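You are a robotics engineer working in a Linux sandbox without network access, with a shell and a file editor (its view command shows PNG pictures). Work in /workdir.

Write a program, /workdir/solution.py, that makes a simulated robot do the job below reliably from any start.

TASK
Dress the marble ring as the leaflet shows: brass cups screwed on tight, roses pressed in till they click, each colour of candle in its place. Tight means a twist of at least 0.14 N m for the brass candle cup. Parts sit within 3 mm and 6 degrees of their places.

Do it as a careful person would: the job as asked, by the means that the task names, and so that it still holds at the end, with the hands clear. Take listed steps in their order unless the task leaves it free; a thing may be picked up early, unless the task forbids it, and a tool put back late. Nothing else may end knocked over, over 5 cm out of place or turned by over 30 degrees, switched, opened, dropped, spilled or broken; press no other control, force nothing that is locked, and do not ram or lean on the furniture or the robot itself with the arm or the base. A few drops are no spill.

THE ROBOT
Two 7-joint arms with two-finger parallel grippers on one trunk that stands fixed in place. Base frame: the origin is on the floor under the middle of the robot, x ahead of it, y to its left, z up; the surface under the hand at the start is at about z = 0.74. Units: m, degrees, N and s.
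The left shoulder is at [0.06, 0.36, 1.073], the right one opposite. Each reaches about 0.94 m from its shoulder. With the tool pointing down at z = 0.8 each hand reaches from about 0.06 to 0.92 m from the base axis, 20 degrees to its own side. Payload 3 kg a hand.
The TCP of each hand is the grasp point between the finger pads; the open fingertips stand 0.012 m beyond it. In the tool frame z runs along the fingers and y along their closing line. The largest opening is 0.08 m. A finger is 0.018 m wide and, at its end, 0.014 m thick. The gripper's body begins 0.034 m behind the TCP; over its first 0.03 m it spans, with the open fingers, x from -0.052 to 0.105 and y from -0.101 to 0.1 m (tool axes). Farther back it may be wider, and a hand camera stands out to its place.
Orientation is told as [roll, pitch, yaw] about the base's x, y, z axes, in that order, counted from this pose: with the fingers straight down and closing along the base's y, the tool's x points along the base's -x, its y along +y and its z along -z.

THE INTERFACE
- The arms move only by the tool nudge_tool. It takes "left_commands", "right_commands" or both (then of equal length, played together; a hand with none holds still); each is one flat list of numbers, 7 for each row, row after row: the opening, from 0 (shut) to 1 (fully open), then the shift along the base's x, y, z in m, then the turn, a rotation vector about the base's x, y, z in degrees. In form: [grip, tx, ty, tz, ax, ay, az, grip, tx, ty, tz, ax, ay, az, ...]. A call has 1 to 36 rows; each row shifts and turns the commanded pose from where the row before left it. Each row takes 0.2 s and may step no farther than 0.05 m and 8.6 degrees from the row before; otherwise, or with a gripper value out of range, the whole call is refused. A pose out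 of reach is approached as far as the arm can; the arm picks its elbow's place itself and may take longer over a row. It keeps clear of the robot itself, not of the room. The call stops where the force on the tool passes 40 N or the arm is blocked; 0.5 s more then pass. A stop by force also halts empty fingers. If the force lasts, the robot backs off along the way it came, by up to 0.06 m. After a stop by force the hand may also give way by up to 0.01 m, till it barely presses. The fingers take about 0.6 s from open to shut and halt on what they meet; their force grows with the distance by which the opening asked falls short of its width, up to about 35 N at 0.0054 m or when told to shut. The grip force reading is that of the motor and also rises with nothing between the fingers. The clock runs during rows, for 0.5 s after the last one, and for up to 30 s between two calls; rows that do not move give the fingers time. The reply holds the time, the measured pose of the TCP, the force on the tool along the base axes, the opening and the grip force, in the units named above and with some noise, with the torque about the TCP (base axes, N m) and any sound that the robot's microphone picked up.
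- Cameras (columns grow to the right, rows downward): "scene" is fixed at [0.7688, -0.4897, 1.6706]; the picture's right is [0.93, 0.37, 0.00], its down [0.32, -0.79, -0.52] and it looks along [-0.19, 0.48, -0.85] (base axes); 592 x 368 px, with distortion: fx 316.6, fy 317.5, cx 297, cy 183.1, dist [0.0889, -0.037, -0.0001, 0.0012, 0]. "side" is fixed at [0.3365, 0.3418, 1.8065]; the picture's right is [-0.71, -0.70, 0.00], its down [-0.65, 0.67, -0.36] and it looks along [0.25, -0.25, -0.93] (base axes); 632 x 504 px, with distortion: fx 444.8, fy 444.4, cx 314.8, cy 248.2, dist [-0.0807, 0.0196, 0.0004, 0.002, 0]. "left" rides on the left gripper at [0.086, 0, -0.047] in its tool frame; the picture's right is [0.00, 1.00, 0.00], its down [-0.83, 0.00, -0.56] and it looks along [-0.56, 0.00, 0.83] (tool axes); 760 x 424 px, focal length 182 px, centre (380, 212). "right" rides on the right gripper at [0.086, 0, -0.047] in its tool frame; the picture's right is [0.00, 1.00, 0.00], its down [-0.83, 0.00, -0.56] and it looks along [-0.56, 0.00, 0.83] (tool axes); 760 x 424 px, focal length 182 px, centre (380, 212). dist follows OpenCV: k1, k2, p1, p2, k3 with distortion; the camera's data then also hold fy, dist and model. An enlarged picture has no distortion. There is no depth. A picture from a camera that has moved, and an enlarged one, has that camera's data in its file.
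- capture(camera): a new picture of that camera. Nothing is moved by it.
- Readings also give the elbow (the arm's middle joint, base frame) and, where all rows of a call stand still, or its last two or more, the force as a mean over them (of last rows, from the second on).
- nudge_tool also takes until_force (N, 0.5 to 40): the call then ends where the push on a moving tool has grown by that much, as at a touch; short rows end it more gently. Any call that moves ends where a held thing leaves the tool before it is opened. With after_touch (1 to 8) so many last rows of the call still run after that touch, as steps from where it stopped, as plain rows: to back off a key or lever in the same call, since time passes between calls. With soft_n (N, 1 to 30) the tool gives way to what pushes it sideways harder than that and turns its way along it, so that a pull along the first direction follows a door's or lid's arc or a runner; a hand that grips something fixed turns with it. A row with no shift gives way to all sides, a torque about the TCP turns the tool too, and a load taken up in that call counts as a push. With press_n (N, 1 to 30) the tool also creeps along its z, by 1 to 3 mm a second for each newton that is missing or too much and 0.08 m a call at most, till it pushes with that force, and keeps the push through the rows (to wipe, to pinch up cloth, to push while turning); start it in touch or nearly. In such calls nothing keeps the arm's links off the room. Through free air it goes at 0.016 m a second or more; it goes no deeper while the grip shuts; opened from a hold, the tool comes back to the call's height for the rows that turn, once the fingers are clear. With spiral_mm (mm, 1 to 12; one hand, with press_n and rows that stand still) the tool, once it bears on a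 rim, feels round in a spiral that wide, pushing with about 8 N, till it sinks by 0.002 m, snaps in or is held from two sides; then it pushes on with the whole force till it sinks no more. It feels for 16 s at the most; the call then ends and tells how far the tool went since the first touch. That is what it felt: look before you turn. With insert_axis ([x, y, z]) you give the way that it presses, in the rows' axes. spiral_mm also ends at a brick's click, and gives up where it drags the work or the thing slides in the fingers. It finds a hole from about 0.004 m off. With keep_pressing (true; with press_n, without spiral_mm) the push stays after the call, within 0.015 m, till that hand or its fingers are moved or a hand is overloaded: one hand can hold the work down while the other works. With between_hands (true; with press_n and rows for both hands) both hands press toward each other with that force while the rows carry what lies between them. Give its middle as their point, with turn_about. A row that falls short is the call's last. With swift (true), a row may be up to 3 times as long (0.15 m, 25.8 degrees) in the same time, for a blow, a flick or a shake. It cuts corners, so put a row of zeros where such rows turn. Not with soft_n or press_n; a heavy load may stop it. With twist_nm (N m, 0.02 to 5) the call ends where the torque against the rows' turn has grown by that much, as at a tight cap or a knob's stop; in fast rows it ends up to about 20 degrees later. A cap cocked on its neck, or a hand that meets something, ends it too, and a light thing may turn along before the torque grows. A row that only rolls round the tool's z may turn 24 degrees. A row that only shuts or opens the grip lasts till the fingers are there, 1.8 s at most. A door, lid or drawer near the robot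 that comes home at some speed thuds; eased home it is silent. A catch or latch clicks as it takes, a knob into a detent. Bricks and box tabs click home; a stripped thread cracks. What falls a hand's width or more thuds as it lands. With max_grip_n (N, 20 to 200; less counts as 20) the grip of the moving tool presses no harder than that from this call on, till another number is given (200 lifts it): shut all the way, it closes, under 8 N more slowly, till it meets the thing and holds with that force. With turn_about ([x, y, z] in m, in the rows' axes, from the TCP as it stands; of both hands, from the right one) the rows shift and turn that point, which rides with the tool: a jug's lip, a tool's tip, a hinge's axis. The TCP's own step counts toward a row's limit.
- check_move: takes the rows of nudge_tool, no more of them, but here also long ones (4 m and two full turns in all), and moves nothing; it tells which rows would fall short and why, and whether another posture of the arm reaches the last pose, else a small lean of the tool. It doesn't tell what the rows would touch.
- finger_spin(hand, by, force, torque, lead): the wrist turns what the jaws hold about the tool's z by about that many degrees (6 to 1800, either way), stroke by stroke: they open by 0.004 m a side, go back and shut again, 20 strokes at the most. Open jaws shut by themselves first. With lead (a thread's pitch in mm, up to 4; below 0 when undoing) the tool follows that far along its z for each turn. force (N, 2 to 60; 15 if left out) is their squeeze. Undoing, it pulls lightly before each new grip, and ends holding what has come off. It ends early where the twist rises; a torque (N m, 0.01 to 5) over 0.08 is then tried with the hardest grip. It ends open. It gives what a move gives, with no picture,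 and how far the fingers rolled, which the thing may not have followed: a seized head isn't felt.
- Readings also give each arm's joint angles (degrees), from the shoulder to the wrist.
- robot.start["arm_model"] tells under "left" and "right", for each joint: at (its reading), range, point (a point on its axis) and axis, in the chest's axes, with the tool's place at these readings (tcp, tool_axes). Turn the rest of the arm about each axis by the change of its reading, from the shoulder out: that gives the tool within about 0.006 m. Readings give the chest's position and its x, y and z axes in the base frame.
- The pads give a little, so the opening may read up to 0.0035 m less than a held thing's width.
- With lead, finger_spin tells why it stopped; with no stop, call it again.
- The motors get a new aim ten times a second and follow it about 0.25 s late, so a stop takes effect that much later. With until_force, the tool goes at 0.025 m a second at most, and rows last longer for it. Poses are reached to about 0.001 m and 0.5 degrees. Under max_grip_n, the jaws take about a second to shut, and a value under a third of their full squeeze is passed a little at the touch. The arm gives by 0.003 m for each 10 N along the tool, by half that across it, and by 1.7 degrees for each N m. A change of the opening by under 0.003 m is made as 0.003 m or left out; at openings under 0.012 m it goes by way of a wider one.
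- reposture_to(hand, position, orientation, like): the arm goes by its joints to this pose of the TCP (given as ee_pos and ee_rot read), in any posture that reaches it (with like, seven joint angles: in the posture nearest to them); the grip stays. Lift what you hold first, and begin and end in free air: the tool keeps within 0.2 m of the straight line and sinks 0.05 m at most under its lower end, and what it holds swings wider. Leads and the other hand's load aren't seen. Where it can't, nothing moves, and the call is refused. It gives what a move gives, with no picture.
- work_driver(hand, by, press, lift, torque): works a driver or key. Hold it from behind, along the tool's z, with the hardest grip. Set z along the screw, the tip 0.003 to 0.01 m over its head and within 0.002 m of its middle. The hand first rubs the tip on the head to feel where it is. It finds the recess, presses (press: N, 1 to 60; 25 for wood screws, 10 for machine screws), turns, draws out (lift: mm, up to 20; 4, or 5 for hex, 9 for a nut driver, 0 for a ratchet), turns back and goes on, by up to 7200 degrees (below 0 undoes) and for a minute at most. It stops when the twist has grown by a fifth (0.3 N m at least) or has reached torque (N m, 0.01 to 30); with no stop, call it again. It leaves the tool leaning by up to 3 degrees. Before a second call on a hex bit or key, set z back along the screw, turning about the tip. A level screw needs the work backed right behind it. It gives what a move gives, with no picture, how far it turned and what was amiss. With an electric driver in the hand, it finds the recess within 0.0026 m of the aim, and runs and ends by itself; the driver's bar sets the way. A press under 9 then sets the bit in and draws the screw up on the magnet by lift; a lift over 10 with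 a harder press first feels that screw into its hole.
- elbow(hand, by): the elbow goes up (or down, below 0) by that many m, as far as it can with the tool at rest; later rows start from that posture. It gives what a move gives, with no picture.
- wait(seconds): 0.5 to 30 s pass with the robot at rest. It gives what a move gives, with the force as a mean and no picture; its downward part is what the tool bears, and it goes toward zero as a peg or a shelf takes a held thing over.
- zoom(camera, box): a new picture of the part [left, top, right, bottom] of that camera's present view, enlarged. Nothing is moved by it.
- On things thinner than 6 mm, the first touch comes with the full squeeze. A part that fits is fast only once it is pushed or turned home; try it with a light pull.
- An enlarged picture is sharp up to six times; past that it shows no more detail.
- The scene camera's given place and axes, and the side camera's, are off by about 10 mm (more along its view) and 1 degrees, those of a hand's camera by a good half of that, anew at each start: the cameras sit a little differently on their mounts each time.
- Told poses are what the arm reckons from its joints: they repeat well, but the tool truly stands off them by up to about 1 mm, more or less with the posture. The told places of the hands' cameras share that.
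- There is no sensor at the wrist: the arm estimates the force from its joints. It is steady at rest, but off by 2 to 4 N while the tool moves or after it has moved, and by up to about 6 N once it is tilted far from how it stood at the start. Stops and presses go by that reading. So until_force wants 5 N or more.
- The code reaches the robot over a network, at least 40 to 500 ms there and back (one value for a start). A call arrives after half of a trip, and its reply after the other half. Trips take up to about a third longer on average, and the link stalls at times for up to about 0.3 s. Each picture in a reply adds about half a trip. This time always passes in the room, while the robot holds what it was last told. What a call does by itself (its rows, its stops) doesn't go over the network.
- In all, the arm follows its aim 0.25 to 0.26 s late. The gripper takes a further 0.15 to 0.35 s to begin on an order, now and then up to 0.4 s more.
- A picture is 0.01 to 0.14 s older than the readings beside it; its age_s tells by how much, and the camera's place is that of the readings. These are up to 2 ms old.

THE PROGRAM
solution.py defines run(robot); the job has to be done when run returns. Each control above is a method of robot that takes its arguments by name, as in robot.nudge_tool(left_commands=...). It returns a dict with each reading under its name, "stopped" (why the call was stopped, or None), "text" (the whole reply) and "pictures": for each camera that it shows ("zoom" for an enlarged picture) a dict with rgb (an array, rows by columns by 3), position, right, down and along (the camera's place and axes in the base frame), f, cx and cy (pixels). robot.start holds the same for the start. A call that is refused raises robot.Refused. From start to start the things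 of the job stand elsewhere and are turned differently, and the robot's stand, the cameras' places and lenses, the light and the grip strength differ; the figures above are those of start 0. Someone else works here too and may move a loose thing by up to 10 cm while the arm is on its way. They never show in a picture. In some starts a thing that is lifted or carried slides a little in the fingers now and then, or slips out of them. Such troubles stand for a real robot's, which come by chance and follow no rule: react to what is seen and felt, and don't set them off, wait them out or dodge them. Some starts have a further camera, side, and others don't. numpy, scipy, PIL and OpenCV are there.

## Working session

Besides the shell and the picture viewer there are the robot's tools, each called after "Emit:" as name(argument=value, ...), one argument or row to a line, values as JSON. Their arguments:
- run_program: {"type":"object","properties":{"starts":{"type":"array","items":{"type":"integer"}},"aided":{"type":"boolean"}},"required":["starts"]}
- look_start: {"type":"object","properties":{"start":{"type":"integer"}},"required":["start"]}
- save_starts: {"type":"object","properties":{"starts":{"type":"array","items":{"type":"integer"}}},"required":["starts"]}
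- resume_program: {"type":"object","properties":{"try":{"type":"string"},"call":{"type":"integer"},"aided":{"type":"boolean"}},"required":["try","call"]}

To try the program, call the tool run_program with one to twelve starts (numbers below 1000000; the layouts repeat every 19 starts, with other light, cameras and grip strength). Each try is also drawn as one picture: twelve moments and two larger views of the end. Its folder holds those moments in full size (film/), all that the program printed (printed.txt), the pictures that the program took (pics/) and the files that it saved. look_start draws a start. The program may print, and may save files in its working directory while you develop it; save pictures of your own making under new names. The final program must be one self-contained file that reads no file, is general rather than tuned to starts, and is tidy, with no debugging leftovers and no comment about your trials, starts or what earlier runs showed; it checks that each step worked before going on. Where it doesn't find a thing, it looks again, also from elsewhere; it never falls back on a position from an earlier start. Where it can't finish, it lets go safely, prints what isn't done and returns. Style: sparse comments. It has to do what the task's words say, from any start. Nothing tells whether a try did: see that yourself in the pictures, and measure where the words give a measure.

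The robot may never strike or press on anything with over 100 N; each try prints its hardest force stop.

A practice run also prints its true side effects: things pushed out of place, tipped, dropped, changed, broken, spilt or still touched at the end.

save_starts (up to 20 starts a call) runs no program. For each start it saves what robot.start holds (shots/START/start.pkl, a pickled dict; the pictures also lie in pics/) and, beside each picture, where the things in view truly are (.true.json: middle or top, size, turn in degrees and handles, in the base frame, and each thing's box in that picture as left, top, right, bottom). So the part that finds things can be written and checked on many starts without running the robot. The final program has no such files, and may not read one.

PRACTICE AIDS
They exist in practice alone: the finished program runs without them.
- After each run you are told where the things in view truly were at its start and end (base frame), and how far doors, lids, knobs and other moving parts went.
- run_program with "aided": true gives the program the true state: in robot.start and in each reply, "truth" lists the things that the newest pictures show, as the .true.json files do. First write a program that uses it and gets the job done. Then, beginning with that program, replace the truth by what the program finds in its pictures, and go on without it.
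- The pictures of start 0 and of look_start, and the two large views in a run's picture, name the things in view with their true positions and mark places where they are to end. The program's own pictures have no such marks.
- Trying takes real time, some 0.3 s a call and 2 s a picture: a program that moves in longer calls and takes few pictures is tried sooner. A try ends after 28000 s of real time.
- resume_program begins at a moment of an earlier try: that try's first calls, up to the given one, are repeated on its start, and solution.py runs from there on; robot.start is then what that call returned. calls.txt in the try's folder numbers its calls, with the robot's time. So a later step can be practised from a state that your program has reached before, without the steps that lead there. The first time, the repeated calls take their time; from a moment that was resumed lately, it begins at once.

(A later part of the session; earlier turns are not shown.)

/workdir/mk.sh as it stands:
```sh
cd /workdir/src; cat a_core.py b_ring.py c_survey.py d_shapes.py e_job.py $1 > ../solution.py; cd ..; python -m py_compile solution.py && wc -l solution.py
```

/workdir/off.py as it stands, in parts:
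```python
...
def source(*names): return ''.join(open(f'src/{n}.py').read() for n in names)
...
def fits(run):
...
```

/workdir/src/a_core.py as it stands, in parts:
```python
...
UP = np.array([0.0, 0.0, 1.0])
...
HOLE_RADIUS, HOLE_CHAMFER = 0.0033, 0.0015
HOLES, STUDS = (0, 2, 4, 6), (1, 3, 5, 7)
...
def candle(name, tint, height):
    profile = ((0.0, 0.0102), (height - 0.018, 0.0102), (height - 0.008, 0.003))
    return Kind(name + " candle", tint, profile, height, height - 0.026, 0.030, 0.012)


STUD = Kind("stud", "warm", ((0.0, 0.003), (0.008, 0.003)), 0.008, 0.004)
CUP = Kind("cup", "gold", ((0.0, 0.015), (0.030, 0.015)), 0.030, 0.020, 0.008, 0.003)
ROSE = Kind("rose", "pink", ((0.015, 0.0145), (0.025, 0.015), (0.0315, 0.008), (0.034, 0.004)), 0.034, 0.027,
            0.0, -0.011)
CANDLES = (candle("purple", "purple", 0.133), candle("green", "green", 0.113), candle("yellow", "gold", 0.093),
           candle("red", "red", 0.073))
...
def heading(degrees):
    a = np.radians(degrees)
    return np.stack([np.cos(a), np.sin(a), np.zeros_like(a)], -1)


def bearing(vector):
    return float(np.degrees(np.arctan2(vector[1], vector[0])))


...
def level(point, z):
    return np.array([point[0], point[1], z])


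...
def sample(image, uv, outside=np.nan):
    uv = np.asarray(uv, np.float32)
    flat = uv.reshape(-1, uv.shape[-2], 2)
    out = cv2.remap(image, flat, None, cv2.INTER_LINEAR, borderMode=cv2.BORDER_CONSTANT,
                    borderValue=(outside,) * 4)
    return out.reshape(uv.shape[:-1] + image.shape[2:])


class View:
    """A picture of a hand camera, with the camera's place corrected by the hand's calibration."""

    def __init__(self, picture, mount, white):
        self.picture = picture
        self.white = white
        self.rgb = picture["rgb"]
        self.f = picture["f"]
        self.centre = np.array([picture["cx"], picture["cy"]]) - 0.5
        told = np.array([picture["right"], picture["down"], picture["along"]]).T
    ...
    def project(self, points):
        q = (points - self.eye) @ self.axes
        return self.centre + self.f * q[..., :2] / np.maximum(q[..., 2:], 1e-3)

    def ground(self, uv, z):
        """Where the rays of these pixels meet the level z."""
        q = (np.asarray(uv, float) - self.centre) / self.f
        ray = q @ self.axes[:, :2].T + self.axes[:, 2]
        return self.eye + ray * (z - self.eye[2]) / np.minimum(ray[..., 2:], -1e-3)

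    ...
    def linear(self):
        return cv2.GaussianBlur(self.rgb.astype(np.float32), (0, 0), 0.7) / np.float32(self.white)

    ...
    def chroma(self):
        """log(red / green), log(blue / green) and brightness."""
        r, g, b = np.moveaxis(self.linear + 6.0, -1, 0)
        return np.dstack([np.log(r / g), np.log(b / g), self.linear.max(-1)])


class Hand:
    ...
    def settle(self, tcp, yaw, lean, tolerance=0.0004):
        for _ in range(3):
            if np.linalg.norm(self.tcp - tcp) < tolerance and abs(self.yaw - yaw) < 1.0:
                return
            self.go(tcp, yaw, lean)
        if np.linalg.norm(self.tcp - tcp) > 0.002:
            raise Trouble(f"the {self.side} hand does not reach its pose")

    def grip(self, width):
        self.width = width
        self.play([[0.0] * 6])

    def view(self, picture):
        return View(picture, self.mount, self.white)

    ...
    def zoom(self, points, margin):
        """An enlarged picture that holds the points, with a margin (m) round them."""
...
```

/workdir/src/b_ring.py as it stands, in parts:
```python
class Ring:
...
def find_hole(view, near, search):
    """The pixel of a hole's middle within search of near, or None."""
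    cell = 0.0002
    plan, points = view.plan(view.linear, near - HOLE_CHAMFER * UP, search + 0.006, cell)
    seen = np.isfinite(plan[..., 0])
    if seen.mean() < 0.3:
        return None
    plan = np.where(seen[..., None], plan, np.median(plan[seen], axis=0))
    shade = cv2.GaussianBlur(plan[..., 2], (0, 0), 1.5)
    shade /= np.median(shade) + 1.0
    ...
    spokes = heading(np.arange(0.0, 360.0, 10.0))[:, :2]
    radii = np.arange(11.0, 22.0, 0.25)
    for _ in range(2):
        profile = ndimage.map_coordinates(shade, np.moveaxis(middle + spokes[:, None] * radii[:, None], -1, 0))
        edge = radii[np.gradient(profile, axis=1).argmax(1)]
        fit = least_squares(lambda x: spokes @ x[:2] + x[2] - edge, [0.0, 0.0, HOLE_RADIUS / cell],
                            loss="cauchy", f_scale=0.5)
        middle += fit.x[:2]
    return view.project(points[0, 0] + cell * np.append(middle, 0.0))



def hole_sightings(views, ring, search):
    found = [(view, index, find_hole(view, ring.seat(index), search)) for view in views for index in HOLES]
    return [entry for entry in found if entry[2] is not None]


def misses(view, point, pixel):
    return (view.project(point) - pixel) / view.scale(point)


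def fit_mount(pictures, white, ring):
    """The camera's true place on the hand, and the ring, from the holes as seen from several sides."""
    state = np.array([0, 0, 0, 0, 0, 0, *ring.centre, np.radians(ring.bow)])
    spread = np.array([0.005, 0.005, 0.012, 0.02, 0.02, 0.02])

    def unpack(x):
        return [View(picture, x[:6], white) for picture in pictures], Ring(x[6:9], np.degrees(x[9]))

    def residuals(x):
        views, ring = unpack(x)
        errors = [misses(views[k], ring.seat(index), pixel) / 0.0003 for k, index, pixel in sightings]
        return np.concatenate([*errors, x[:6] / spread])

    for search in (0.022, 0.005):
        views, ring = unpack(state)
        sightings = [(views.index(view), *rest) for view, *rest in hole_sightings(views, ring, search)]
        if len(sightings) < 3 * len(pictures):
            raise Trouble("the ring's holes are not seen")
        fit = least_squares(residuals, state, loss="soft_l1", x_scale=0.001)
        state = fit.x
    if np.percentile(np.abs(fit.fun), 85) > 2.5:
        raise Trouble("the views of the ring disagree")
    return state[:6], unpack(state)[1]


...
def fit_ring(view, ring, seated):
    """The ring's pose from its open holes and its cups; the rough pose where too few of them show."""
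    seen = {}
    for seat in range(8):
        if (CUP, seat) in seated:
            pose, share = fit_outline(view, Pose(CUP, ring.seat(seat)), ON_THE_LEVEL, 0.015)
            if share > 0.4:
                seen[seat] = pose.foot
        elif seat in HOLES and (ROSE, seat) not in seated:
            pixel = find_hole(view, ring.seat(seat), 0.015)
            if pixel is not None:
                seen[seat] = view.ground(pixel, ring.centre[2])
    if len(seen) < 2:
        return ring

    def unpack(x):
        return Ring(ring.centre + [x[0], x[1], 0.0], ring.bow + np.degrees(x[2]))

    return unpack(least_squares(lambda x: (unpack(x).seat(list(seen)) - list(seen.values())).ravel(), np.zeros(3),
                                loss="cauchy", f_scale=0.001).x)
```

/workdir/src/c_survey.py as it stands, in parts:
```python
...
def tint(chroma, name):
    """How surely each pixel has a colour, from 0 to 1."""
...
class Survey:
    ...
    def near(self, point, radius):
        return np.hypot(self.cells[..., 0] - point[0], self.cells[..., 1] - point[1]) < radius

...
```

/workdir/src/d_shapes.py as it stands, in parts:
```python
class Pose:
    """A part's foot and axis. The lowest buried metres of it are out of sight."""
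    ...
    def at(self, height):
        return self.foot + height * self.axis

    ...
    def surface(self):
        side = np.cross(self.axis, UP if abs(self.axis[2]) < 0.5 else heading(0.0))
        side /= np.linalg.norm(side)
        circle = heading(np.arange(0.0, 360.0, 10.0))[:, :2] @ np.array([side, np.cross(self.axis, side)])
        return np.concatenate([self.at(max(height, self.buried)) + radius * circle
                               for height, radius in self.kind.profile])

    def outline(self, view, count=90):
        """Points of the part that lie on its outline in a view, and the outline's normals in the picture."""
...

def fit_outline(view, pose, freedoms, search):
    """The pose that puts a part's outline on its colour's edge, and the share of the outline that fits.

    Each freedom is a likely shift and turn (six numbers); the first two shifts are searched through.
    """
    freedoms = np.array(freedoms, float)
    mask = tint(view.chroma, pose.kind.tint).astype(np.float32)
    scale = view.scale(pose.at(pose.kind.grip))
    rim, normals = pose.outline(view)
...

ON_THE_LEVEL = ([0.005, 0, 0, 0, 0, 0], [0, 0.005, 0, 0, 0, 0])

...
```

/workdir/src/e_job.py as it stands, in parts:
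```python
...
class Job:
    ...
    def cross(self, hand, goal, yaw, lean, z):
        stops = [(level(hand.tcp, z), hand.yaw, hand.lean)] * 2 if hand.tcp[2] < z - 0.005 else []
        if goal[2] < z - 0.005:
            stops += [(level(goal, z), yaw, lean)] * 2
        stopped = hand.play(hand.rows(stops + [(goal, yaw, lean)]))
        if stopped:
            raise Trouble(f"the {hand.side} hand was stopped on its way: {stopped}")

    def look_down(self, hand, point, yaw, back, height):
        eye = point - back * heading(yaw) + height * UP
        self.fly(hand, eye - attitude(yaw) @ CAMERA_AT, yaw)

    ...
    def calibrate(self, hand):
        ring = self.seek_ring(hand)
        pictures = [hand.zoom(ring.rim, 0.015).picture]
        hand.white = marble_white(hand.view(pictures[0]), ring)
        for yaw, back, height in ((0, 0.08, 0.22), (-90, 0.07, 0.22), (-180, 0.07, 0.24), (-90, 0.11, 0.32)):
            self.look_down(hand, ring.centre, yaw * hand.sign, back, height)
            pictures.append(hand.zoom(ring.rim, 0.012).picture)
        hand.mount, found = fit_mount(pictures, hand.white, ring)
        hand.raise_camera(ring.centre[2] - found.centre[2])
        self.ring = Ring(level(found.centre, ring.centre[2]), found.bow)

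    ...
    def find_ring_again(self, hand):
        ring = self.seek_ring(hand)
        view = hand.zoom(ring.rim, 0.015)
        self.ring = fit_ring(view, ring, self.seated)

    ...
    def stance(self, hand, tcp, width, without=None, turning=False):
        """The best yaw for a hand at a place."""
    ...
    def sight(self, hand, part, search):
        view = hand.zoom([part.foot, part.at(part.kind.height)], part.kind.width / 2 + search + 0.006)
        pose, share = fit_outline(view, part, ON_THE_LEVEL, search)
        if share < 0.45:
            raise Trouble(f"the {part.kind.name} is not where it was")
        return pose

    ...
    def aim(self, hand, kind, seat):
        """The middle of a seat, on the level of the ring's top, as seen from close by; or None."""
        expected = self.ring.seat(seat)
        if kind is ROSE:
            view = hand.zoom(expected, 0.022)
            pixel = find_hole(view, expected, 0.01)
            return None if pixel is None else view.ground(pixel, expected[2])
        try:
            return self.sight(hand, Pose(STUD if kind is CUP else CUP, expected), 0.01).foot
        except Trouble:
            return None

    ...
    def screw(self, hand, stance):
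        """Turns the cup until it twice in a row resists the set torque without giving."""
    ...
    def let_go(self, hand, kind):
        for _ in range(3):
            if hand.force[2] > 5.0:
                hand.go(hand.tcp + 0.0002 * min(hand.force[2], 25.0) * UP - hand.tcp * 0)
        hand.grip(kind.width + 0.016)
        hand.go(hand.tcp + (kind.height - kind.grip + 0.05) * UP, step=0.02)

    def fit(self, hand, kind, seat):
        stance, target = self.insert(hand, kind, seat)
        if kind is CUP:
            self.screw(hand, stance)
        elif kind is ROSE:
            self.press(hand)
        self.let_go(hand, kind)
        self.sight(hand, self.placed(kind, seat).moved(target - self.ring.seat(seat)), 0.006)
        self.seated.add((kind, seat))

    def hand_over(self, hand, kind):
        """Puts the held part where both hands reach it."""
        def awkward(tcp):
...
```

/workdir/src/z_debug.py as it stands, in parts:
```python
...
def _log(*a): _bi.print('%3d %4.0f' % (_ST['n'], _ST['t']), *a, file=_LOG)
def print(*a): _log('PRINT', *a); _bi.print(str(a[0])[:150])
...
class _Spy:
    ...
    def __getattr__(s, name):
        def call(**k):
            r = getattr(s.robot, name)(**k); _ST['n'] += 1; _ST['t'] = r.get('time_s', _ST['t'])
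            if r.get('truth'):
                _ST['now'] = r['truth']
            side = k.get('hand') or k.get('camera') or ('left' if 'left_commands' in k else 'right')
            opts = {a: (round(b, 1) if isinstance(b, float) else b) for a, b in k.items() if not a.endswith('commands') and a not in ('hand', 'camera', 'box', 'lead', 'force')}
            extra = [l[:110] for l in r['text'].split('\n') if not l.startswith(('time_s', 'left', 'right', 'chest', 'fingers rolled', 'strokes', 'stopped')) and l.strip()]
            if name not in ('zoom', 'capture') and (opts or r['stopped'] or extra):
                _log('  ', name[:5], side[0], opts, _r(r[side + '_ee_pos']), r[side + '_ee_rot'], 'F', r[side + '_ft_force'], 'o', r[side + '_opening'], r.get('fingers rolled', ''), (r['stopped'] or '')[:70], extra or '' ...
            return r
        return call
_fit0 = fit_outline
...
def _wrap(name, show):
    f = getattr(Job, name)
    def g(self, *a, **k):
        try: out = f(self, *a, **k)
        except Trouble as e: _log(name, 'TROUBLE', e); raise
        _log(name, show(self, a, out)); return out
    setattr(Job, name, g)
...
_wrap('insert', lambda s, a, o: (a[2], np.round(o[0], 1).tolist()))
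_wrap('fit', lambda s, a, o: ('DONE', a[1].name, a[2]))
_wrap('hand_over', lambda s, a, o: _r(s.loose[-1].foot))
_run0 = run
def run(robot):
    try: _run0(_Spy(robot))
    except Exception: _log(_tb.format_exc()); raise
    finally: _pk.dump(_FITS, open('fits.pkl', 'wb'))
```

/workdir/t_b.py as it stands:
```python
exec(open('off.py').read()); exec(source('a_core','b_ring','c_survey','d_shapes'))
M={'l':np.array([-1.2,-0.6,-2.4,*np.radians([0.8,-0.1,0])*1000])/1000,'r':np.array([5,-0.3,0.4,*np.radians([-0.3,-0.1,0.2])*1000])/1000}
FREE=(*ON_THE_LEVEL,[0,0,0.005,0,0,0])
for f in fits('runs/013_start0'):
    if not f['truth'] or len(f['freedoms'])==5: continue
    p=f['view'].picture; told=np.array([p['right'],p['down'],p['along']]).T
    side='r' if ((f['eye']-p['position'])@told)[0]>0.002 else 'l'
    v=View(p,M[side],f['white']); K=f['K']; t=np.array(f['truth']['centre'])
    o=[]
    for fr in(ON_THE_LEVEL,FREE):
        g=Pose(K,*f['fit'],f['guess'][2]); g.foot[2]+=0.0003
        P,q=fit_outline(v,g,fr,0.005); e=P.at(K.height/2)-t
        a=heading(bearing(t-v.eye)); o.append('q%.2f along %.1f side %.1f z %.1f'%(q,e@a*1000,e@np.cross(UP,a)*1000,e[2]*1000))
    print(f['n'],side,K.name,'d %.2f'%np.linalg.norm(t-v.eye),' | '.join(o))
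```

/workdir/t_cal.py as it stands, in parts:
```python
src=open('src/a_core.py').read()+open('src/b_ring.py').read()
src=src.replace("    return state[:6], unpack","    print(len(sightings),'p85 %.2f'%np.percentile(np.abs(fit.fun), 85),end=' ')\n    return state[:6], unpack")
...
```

```bash
cd /workdir; python - <<'E'
s=open('src/d_shapes.py').read()
a=s.index('def fit_outline'); b=s.index('ON_THE_LEVEL =')
new='''def find_edges(view, uv, normals, reach, colour):
    """How far out along each normal the picture turns from a colour to something else, and where that is clear."""
    offsets = np.linspace(-reach, reach, 41)
    profile = sample(view.linear, uv[:, None] + offsets[:, None] * normals[:, None], 0.0)
    inner, outer = profile[:, :10].mean(1), profile[:, -10:].mean(1)
    step = inner - outer
    share = np.sum((profile - outer[:, None]) * step[:, None], -1) / (np.sum(step ** 2, -1, keepdims=True) + 1.0)
    towards = colour - chroma_of(outer)
    gain = np.sum((chroma_of(inner) - chroma_of(outer)) * towards, -1) / (np.sum(towards ** 2, -1) + 0.03)
    return offsets[np.cumsum(share - 0.5, axis=1).argmax(1)] + reach / 40, gain > 0.2


def fit_outline(view, pose, freedoms, search):
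    """The pose that puts a part's outline on its colour's edge, and the share of the outline that fits.

    Each freedom is a likely shift and turn (six numbers); the first two shifts are searched through.
    """
    freedoms = np.array(freedoms, float)
    mask = tint(view.chroma, pose.kind.tint).astype(np.float32)
    scale = view.scale(pose.at(pose.kind.grip))
    rim, normals = pose.outline(view)
    steps = np.arange(-search, search + 1e-6, 0.001)
    grid = np.stack(np.meshgrid(steps, steps), -1).reshape(-1, 2) / np.linalg.norm(freedoms[:2, :3], axis=1)
    uv = view.project(rim + (grid @ freedoms[:2, :3])[:, None])
    soft = cv2.GaussianBlur(mask, (0, 0), 0.0007 * scale)
    step = 0.0012 * scale * normals
    contrast = (sample(soft, uv - step, 0.0) - sample(soft, uv + step, 0.0)).mean(1)
    best = (contrast - 0.003 * np.sum(grid ** 2, 1)).argmax()
    inside = sample(mask, uv[best] - step, 0.0) > 0.5
    if contrast[best] < 0.15 or not inside.any():
        return pose, 0.0
    colour = np.median(sample(view.chroma, uv[best] - step, 0.0)[inside, :2], axis=0)
    state = np.zeros(len(freedoms))
    state[:2] = grid[best]
    for reach in (0.003, 0.002, 0.0012, 0.001):
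        now = pose.moved(*np.split(state @ freedoms, 2))
        rim, normals = now.outline(view)
        uv = view.project(rim)
        edge, sharp = find_edges(view, uv, normals, reach * scale, colour)
        if sharp.sum() < 10:
            return now, 0.0
        pivot, before = now.at(pose.kind.grip), state

        def residuals(x):
            shift, turn = np.split((x - before) @ freedoms, 2)
            moved = rim + shift + np.cross(turn, rim - pivot)
            errors = np.sum((view.project(moved) - uv) * normals, axis=1) - edge
            return np.append(errors[sharp] / (0.0004 * scale), x)

        fit = least_squares(residuals, state, loss="soft_l1")
        state = fit.x
    return pose.moved(*np.split(state @ freedoms, 2)), np.sum(np.abs(fit.fun[:sharp.sum()]) < 1.5) / len(rim)


'''
open('src/d_shapes.py','w').write(s[:a]+new+s[b:])
s=open('src/a_core.py').read()
s=s.replace('''        r, g, b = np.moveaxis(self.linear + 6.0, -1, 0)
        return np.dstack([np.log(r / g), np.log(b / g), self.linear.max(-1)])
''','''        return np.dstack([chroma_of(self.linear), self.linear.max(-1)])
''').replace('''"""log(red / green), log(blue / green) and brightness."""''','''"""Each pixel's chroma and brightness."""''')
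s=s.replace('''class View:
''','''def chroma_of(rgb):
    """log(red / green) and log(blue / green)."""
    return np.log((rgb[..., ::2] + 6.0) / (rgb[..., 1:2] + 6.0))


class View:
''')
open('src/a_core.py','w').write(s)
s=open('t_b.py').read()
s=s.replace(" or len(f['freedoms'])==5","").replace("for fr in(ON_THE_LEVEL,FREE):","for fr in((ON_THE_LEVEL,FREE) if len(f['freedoms'])<5 else (f['freedoms'],)):").replace("g=Pose(K,*f['fit'],f['guess'][2]);","g=Pose(K,*f['guess']);").replace("fr,0.005)","fr,f['search'])").replace("z %.1f'%(","z %.1f t%.1f'%(").replace("e[2]*1000))","e[2]*1000,np.degrees(np.arccos(min(1,P.axis[2])))))")
open('t_b.py','w').write(s)
E
python t_b.py
```

```text
61 r cup d 0.17 q1.00 along 0.4 side -0.7 z 0.0 t0.0 | q1.00 along 1.9 side -0.7 z -2.3 t0.0
64 r cup d 0.10 q1.00 along 0.9 side -0.7 z 0.0 t0.0 | q0.93 along 2.5 side -0.8 z -1.7 t0.0
72 r cup d 0.10 q0.92 along 2.5 side 0.3 z -0.8 t3.6
131 r cup d 0.14 q0.96 along 0.2 side -0.1 z 0.0 t0.0 | q1.00 along 1.3 side -0.2 z -1.5 t0.0
134 l cup d 0.17 q0.94 along 1.3 side 0.1 z 0.0 t0.0 | q1.00 along 2.3 side 0.1 z -1.6 t0.0
137 l cup d 0.10 q0.99 along 1.4 side 0.2 z 0.0 t0.0 | q0.88 along 4.1 side 0.0 z -2.5 t0.0
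145 l cup d 0.10 q0.93 along 2.9 side 0.1 z -1.0 t0.9
173 l cup d 0.14 q1.00 along 0.4 side -0.3 z 0.0 t0.0 | q1.00 along 2.1 side -0.3 z -2.0 t0.0
175 l cup d 0.17 q0.98 along 0.6 side 0.2 z 0.0 t0.0 | q0.97 along 2.1 side 0.2 z -2.5 t0.0
178 l cup d 0.10 q0.71 along 1.5 side 0.3 z 0.0 t0.0 | q0.87 along 2.4 side 0.3 z -0.9 t0.0
184 l cup d 0.10 q0.89 along 2.8 side 0.0 z -1.3 t3.9
215 l cup d 0.14 q1.00 along 0.7 side -0.3 z 0.0 t0.0 | q1.00 along 2.1 side -0.3 z -1.8 t0.0
218 r cup d 0.17 q0.94 along 1.0 side 0.1 z 0.0 t0.0 | q0.96 along 2.2 side 0.1 z -1.9 t0.0
221 r cup d 0.10 q0.98 along 1.9 side 0.0 z 0.0 t0.0 | q0.94 along 2.6 side 0.0 z -0.8 t0.0
229 r cup d 0.10 q0.83 along 1.8 side -0.0 z -0.8 t1.1
255 r cup d 0.14 q1.00 along 1.1 side 0.4 z 0.0 t0.0 | q1.00 along 2.2 side 0.4 z -1.3 t0.0
258 l rose d 0.17 q0.73 along -0.2 side -0.2 z -0.0 t0.0 | q0.92 along -1.9 side -0.3 z 3.5 t0.0
261 l rose d 0.10 q0.91 along 0.3 side 0.8 z -0.0 t0.0 | q0.88 along 0.5 side 0.8 z -0.1 t0.0
269 l rose d 0.10 q0.81 along -1.2 side 0.3 z 0.9 t0.5
279 l rose d 0.14 q0.69 along 1.1 side 0.1 z 0.0 t0.0 | q0.93 along -1.4 side 0.3 z 3.5 t0.0
281 l rose d 0.17 q0.82 along 0.5 side 0.4 z -0.0 t0.0 | q0.93 along -1.9 side 0.0 z 4.2 t0.0
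284 l rose d 0.10 q0.86 along 1.1 side 0.5 z -0.0 t0.0 | q0.91 along -0.4 side 0.2 z 1.1 t0.0
292 l rose d 0.10 q0.93 along -0.6 side 0.5 z 0.7 t1.0
305 l rose d 0.14 q0.73 along 0.3 side 0.0 z 0.0 t0.0 | q0.98 along -1.9 side -0.1 z 3.7 t0.0
307 l rose d 0.17 q0.78 along 0.3 side -0.4 z 0.0 t0.0 | q0.94 along -1.4 side -0.3 z 3.2 t0.0
310 l rose d 0.10 q0.81 along 1.4 side 0.5 z 0.0 t0.0 | q0.86 along -0.6 side -0.1 z 1.5 t0.0
318 l rose d 0.10 q0.87 along -1.5 side 0.3 z 1.4 t1.6
330 l rose d 0.14 q0.67 along 0.5 side -0.2 z 0.0 t0.0 | q0.92 along -2.0 side -0.2 z 3.7 t0.0
332 l rose d 0.17 q0.81 along 0.1 side 0.3 z -0.0 t0.0 | q0.94 along -1.3 side 0.3 z 2.7 t0.0
335 l rose d 0.10 q0.89 along 0.7 side 1.1 z -0.0 t0.0 | q0.91 along 0.1 side 1.0 z 0.4 t0.0
341 l rose d 0.10 q0.81 along -1.1 side 0.2 z 1.8 t1.6
353 l rose d 0.14 q0.69 along 0.9 side 0.1 z 0.0 t0.0 | q0.96 along -1.7 side -0.2 z 3.8 t0.0
356 r purple candle d 0.20 q0.92 along 0.0 side -0.2 z 0.5 t0.0 | q0.90 along -3.4 side -0.2 z 5.1 t0.0
359 r purple candle d 0.12 q0.99 along -1.8 side -0.1 z 0.5 t0.0 | q0.98 along -2.4 side -0.1 z 1.1 t0.0
364 r cup d 0.23 q0.82 along 0.4 side -0.1 z 0.0 t0.0 | q0.84 along 1.4 side -0.1 z -2.6 t0.0
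365 r purple candle d 0.12 q0.93 along -0.1 side 0.4 z -0.2 t0.2
374 r cup d 0.23 q0.80 along 0.2 side -0.4 z 0.0 t0.0 | q0.84 along 1.3 side -0.5 z -2.8 t0.0
375 r purple candle d 0.12 q0.92 along 0.1 side -0.3 z 0.1 t2.5
381 r cup d 0.23 q0.79 along 0.7 side -0.2 z 0.0 t0.0 | q0.82 along 1.7 side -0.3 z -2.5 t0.0
382 r purple candle d 0.12 q0.93 along -0.2 side -0.2 z -0.0 t2.0
388 r cup d 0.23 q0.83 along 0.9 side -0.2 z 0.0 t0.0 | q0.86 along 1.8 side -0.2 z -2.4 t0.0
389 r purple candle d 0.12 q0.96 along 0.0 side 0.3 z 0.4 t1.5
```

```bash
cd /workdir; cat > t_prof.py <<'E'
exec(open('off.py').read()); exec(source('a_core','b_ring','c_survey','d_shapes'))
M={'l':np.array([-1.2,-0.6,-2.4,*np.radians([0.8,-0.1,0])*1000])/1000,'r':np.array([5,-0.3,0.4,*np.radians([-0.3,-0.1,0.2])*1000])/1000}
data=[]
for run in sys.argv[1:]:
  for f in fits(run):
    if not f['truth'] or len(f['freedoms'])==5 or f['truth']['tilt']>0: continue
    v=f['view']
    if '013' in run:
        p=v.picture; told=np.array([p['right'],p['down'],p['along']]).T
        v=View(p,M['r' if ((f['eye']-p['position'])@told)[0]>0.002 else 'l'],f['white'])
    K=f['K']; t=np.array(f['truth']['centre']); g=Pose(K,*f['guess'])
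    P,q=fit_outline(v,g,(*ON_THE_LEVEL,[0,0,0.005,0,0,0]),f['search'])
    if q<0.6 or np.linalg.norm(P.at(K.height/2)-t)>0.008: continue
    rim,n=P.outline(v); uv=v.project(rim); sc=v.scale(P.at(K.grip))
    col=np.median(v.chroma[tint(v.chroma,K.tint)>0.7][:,:2],axis=0)
    e,ok=find_edges(v,uv,n,0.001*sc,col)
    v.rgb=None; v.picture=None; v.__dict__.pop('linear'); v.__dict__.pop('chroma')
    data.append((K,v,t-K.height/2*UP,g.buried,(uv+e[:,None]*n)[ok],n[ok],sc))
def kinds(x):
    c=CUP._replace(profile=((x[0],x[1]),(x[2],x[3])))
    r=ROSE._replace(profile=((x[4],x[5]),(x[6],x[7]),(x[8],x[9]),(x[10],x[11])))
    return {CUP.name:c,ROSE.name:r,**{k.name:k._replace(profile=((0,x[12]),(k.height-x[13],x[12]),(k.height-x[14],x[15]))) for k in CANDLES}}
k=CANDLES[0]; pr=k.profile
x0=np.array([*np.ravel(CUP.profile),*np.ravel(ROSE.profile),pr[0][1],k.height-pr[1][0],k.height-pr[2][0],pr[2][1],0,0])
def res(x):
    KK=kinds(x); out=[(x-x0)/0.002]
    for K,v,foot,b,pts,n,sc in data:
        a=heading(bearing(foot-v.eye))
        uv=v.project(Pose(KK[K.name],foot+x[16]*a+x[17]*UP,UP,b).surface())
        out.append(((uv@n.T).max(0)-np.sum(pts*n,1))/sc/0.0004)
    return np.concatenate(out)
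f=least_squares(res,x0,loss='soft_l1',x_scale=0.001)
print(len(data)); print((x0*1000).round(1)); print((f.x*1000).round(1),np.sqrt(np.mean(f.fun**2)),np.sqrt(np.mean(res(x0)**2)))
E
python t_prof.py runs/013_start0
```

```text
30
[ 0.  15.  30.  15.  15.  14.5 25.  15.  31.5  8.  34.   4.  10.2 18.
  8.   3.   0.   0. ]
[ 0.8 14.8 29.7 14.8 15.7 15.1 25.9 15.1 31.8  8.3 33.8  4.1 10.6 18.3
  8.   2.9  0.6 -0.1] 1.060805665264365 1.647858702314176
```

```bash
cd /workdir; python - <<'E'
import re
def sub(path,*pairs):
    s=open(path).read()
    for a,b in pairs:
        assert a in s,a
        s=s.replace(a,b)
    open(path,'w').write(s)
sub('src/a_core.py',
("((0.0, 0.0102), (height - 0.018, 0.0102), (height - 0.008, 0.003))","((0.0, 0.0105), (height - 0.018, 0.0105), (height - 0.008, 0.003))"),
("((0.0, 0.015), (0.030, 0.015))","((0.0005, 0.0148), (0.0297, 0.0148))"),
("((0.015, 0.0145), (0.025, 0.015), (0.0315, 0.008), (0.034, 0.004))","((0.0157, 0.015), (0.026, 0.015), (0.0318, 0.008), (0.034, 0.004))"))
sub('src/b_ring.py',
('''"""The pixel of a hole's middle within search of near, or None."""''','''"""The middle of a hole within search of near, or None."""'''),
("    return view.project(points[0, 0] + cell * np.append(middle, 0.0))\n\n","    return level(points[0, 0, :2] + cell * middle, near[2])\n"),
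('''    found = [(view, index, find_hole(view, ring.seat(index), search)) for view in views for index in HOLES]
    return [entry for entry in found if entry[2] is not None]


def misses(view, point, pixel):
    return (view.project(point) - pixel) / view.scale(point)
''','''    for (k, view), seat in itertools.product(enumerate(views), HOLES):
        hole = find_hole(view, ring.seat(seat), search)
        if hole is not None:
            yield k, seat, view.project(hole - HOLE_CHAMFER * UP)
'''),
('''        errors = [misses(views[k], ring.seat(index), pixel) / 0.0003 for k, index, pixel in sightings]
''','''        errors = [(views[k].project(ring.seat(seat) - HOLE_CHAMFER * UP) - pixel) / views[k].scale(ring.centre) / 0.0003
                  for k, seat, pixel in sightings]
'''),
('''        views, ring = unpack(state)
        sightings = [(views.index(view), *rest) for view, *rest in hole_sightings(views, ring, search)]
''','''        sightings = list(hole_sightings(*unpack(state), search))
'''),
('''            pixel = find_hole(view, ring.seat(seat), 0.015)
            if pixel is not None:
                seen[seat] = view.ground(pixel, ring.centre[2])
''','''            hole = find_hole(view, ring.seat(seat), 0.015)
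            if hole is not None:
                seen[seat] = hole
'''))
sub('src/e_job.py',
('''        for yaw, back, height in ((0, 0.08, 0.22), (-90, 0.07, 0.22), (-180, 0.07, 0.24), (-90, 0.11, 0.32)):
            self.look_down(hand, ring.centre, yaw * hand.sign, back, height)
''','''        for yaw, back, side, height in ((0, 0.1, 0.13, 0.22), (0, 0.1, -0.09, 0.22), (-90, 0.07, 0.0, 0.22),
                                        (-180, 0.07, 0.0, 0.24), (-90, 0.11, 0.0, 0.32)):
            self.look_down(hand, ring.centre + [0.0, side * hand.sign, 0.0], yaw * hand.sign, back, height)
'''),
('''            view = hand.zoom(expected, 0.022)
            pixel = find_hole(view, expected, 0.01)
            return None if pixel is None else view.ground(pixel, expected[2])
''','''            return find_hole(hand.zoom(expected, 0.022), expected, 0.01)
'''),
(" * UP - hand.tcp * 0)"," * UP)"),
('''        if kind is CUP:
            self.screw(hand, stance)
''','''        if kind is CUP:
            hand.grip(kind.width + 0.016)
            cup = self.sight(hand, Pose(CUP, target + kind.rest * UP), 0.005)
            hand.settle(cup.at(kind.grip), stance.yaw, 0.0)
            self.screw(hand, stance)
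'''),
('''        self.seated.add((kind, seat))
''','''        self.seated.add((kind, seat))
        if kind is CUP:
            self.find_ring_again(hand)
'''))
sub('src/z_debug.py',
("""                _ST['now'] = r['truth']
""","""                _ST['now'] = r['truth']
                for t in r['truth']:
                    L = _ST['truth'].setdefault(t['name'], [])
                    c = np.array(t['centre']); tcps = [np.array(r[h + '_ee_pos']) for h in ('left', 'right')]
                    if not any(np.linalg.norm(c - q) < 0.006 for q in L):
                        L.append(c)
                        if _ST['n'] > 0 and min(np.linalg.norm(c - p) for p in tcps) > 0.07: _log('TRUTH', t['name'], t['centre'], t['tilt'], t['yaw'])
"""),
("    try: _run0(_Spy(robot))","    for t in robot.start.get('truth', []): _ST['truth'].setdefault(t['name'], []).append(np.array(t['centre']))\n    try: _run0(_Spy(robot))"),
("            if name not in ('zoom', 'capture') and (opts or r['stopped'] or extra):","            if name == 'finger_spin' and not r['stopped']: _ST['roll'] = _ST.get('roll', 0) + r['fingers rolled']\n            elif name not in ('zoom', 'capture') and (opts or r['stopped'] or extra):"),
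("_wrap('fit', ","_wrap('screw', lambda s, a, o: ('rolled', _ST.pop('roll', 0)))\n_wrap('fit', "))
E
sh mk.sh z_debug.py; grep -n "finge" runs/013_start0/o.txt | sed -n '1,3p;24,28p' | cut -c1-260
```

```text
1109 solution.py
17: 76  155    finge r {'by': np.float64(45.1), 'torque': 0.2} [746.6, -16.5, 786.7] [0.2, -0.3, -18.5] F [0.8, 1.1, 1.3] o 0.0457 45.0  
18: 78  164    finge r {'by': np.float64(45.3), 'torque': 0.2} [746.0, -15.9, 786.5] [0.3, -0.1, -18.4] F [2.2, 0.1, 1.2] o 0.0457 45.0  
19: 80  172    finge r {'by': np.float64(45.2), 'torque': 0.2} [745.3, -15.6, 786.9] [0.1, 0.3, -18.7] F [1.2, 1.2, -0.6] o 0.0457 45.0  
40:122  353    finge r {'by': np.float64(45.5), 'torque': 0.2} [744.6, -16.3, 785.5] [0.0, -0.4, -8.2] F [0.5, 0.9, 0.3] o 0.0461 20.0 the twist at the wrist rose to the torque asked for 
41:124  368    finge r {'by': np.float64(45.3), 'torque': 0.2} [745.0, -16.5, 785.7] [0.0, -0.3, 9.8] F [0.9, 0.4, 0.9] o 0.0457 12.0 the twist at the wrist rose to the torque asked for 
42:126  382    finge r {'by': np.float64(45.1), 'torque': 0.2} [744.8, -16.6, 785.9] [0.0, -0.3, 21.3] F [1.0, -0.5, 0.4] o 0.0461 2.0 the twist at the wrist rose to the torque asked for 
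43:128  397    finge r {'by': np.float64(45.3), 'torque': 0.2} [744.9, -16.6, 786.1] [0.0, -0.3, 22.5] F [0.8, -0.4, 0.2] o 0.0461 1.0 the twist at the wrist rose to the torque asked for 
56:152  443    finge l {'by': np.float64(149.7), 'torque': 0.2} [743.7, 89.4, 784.0] [0.1, 0.4, -150.9] F [-0.4, 0.6, -1.2] o 0.0457 150.0  
```

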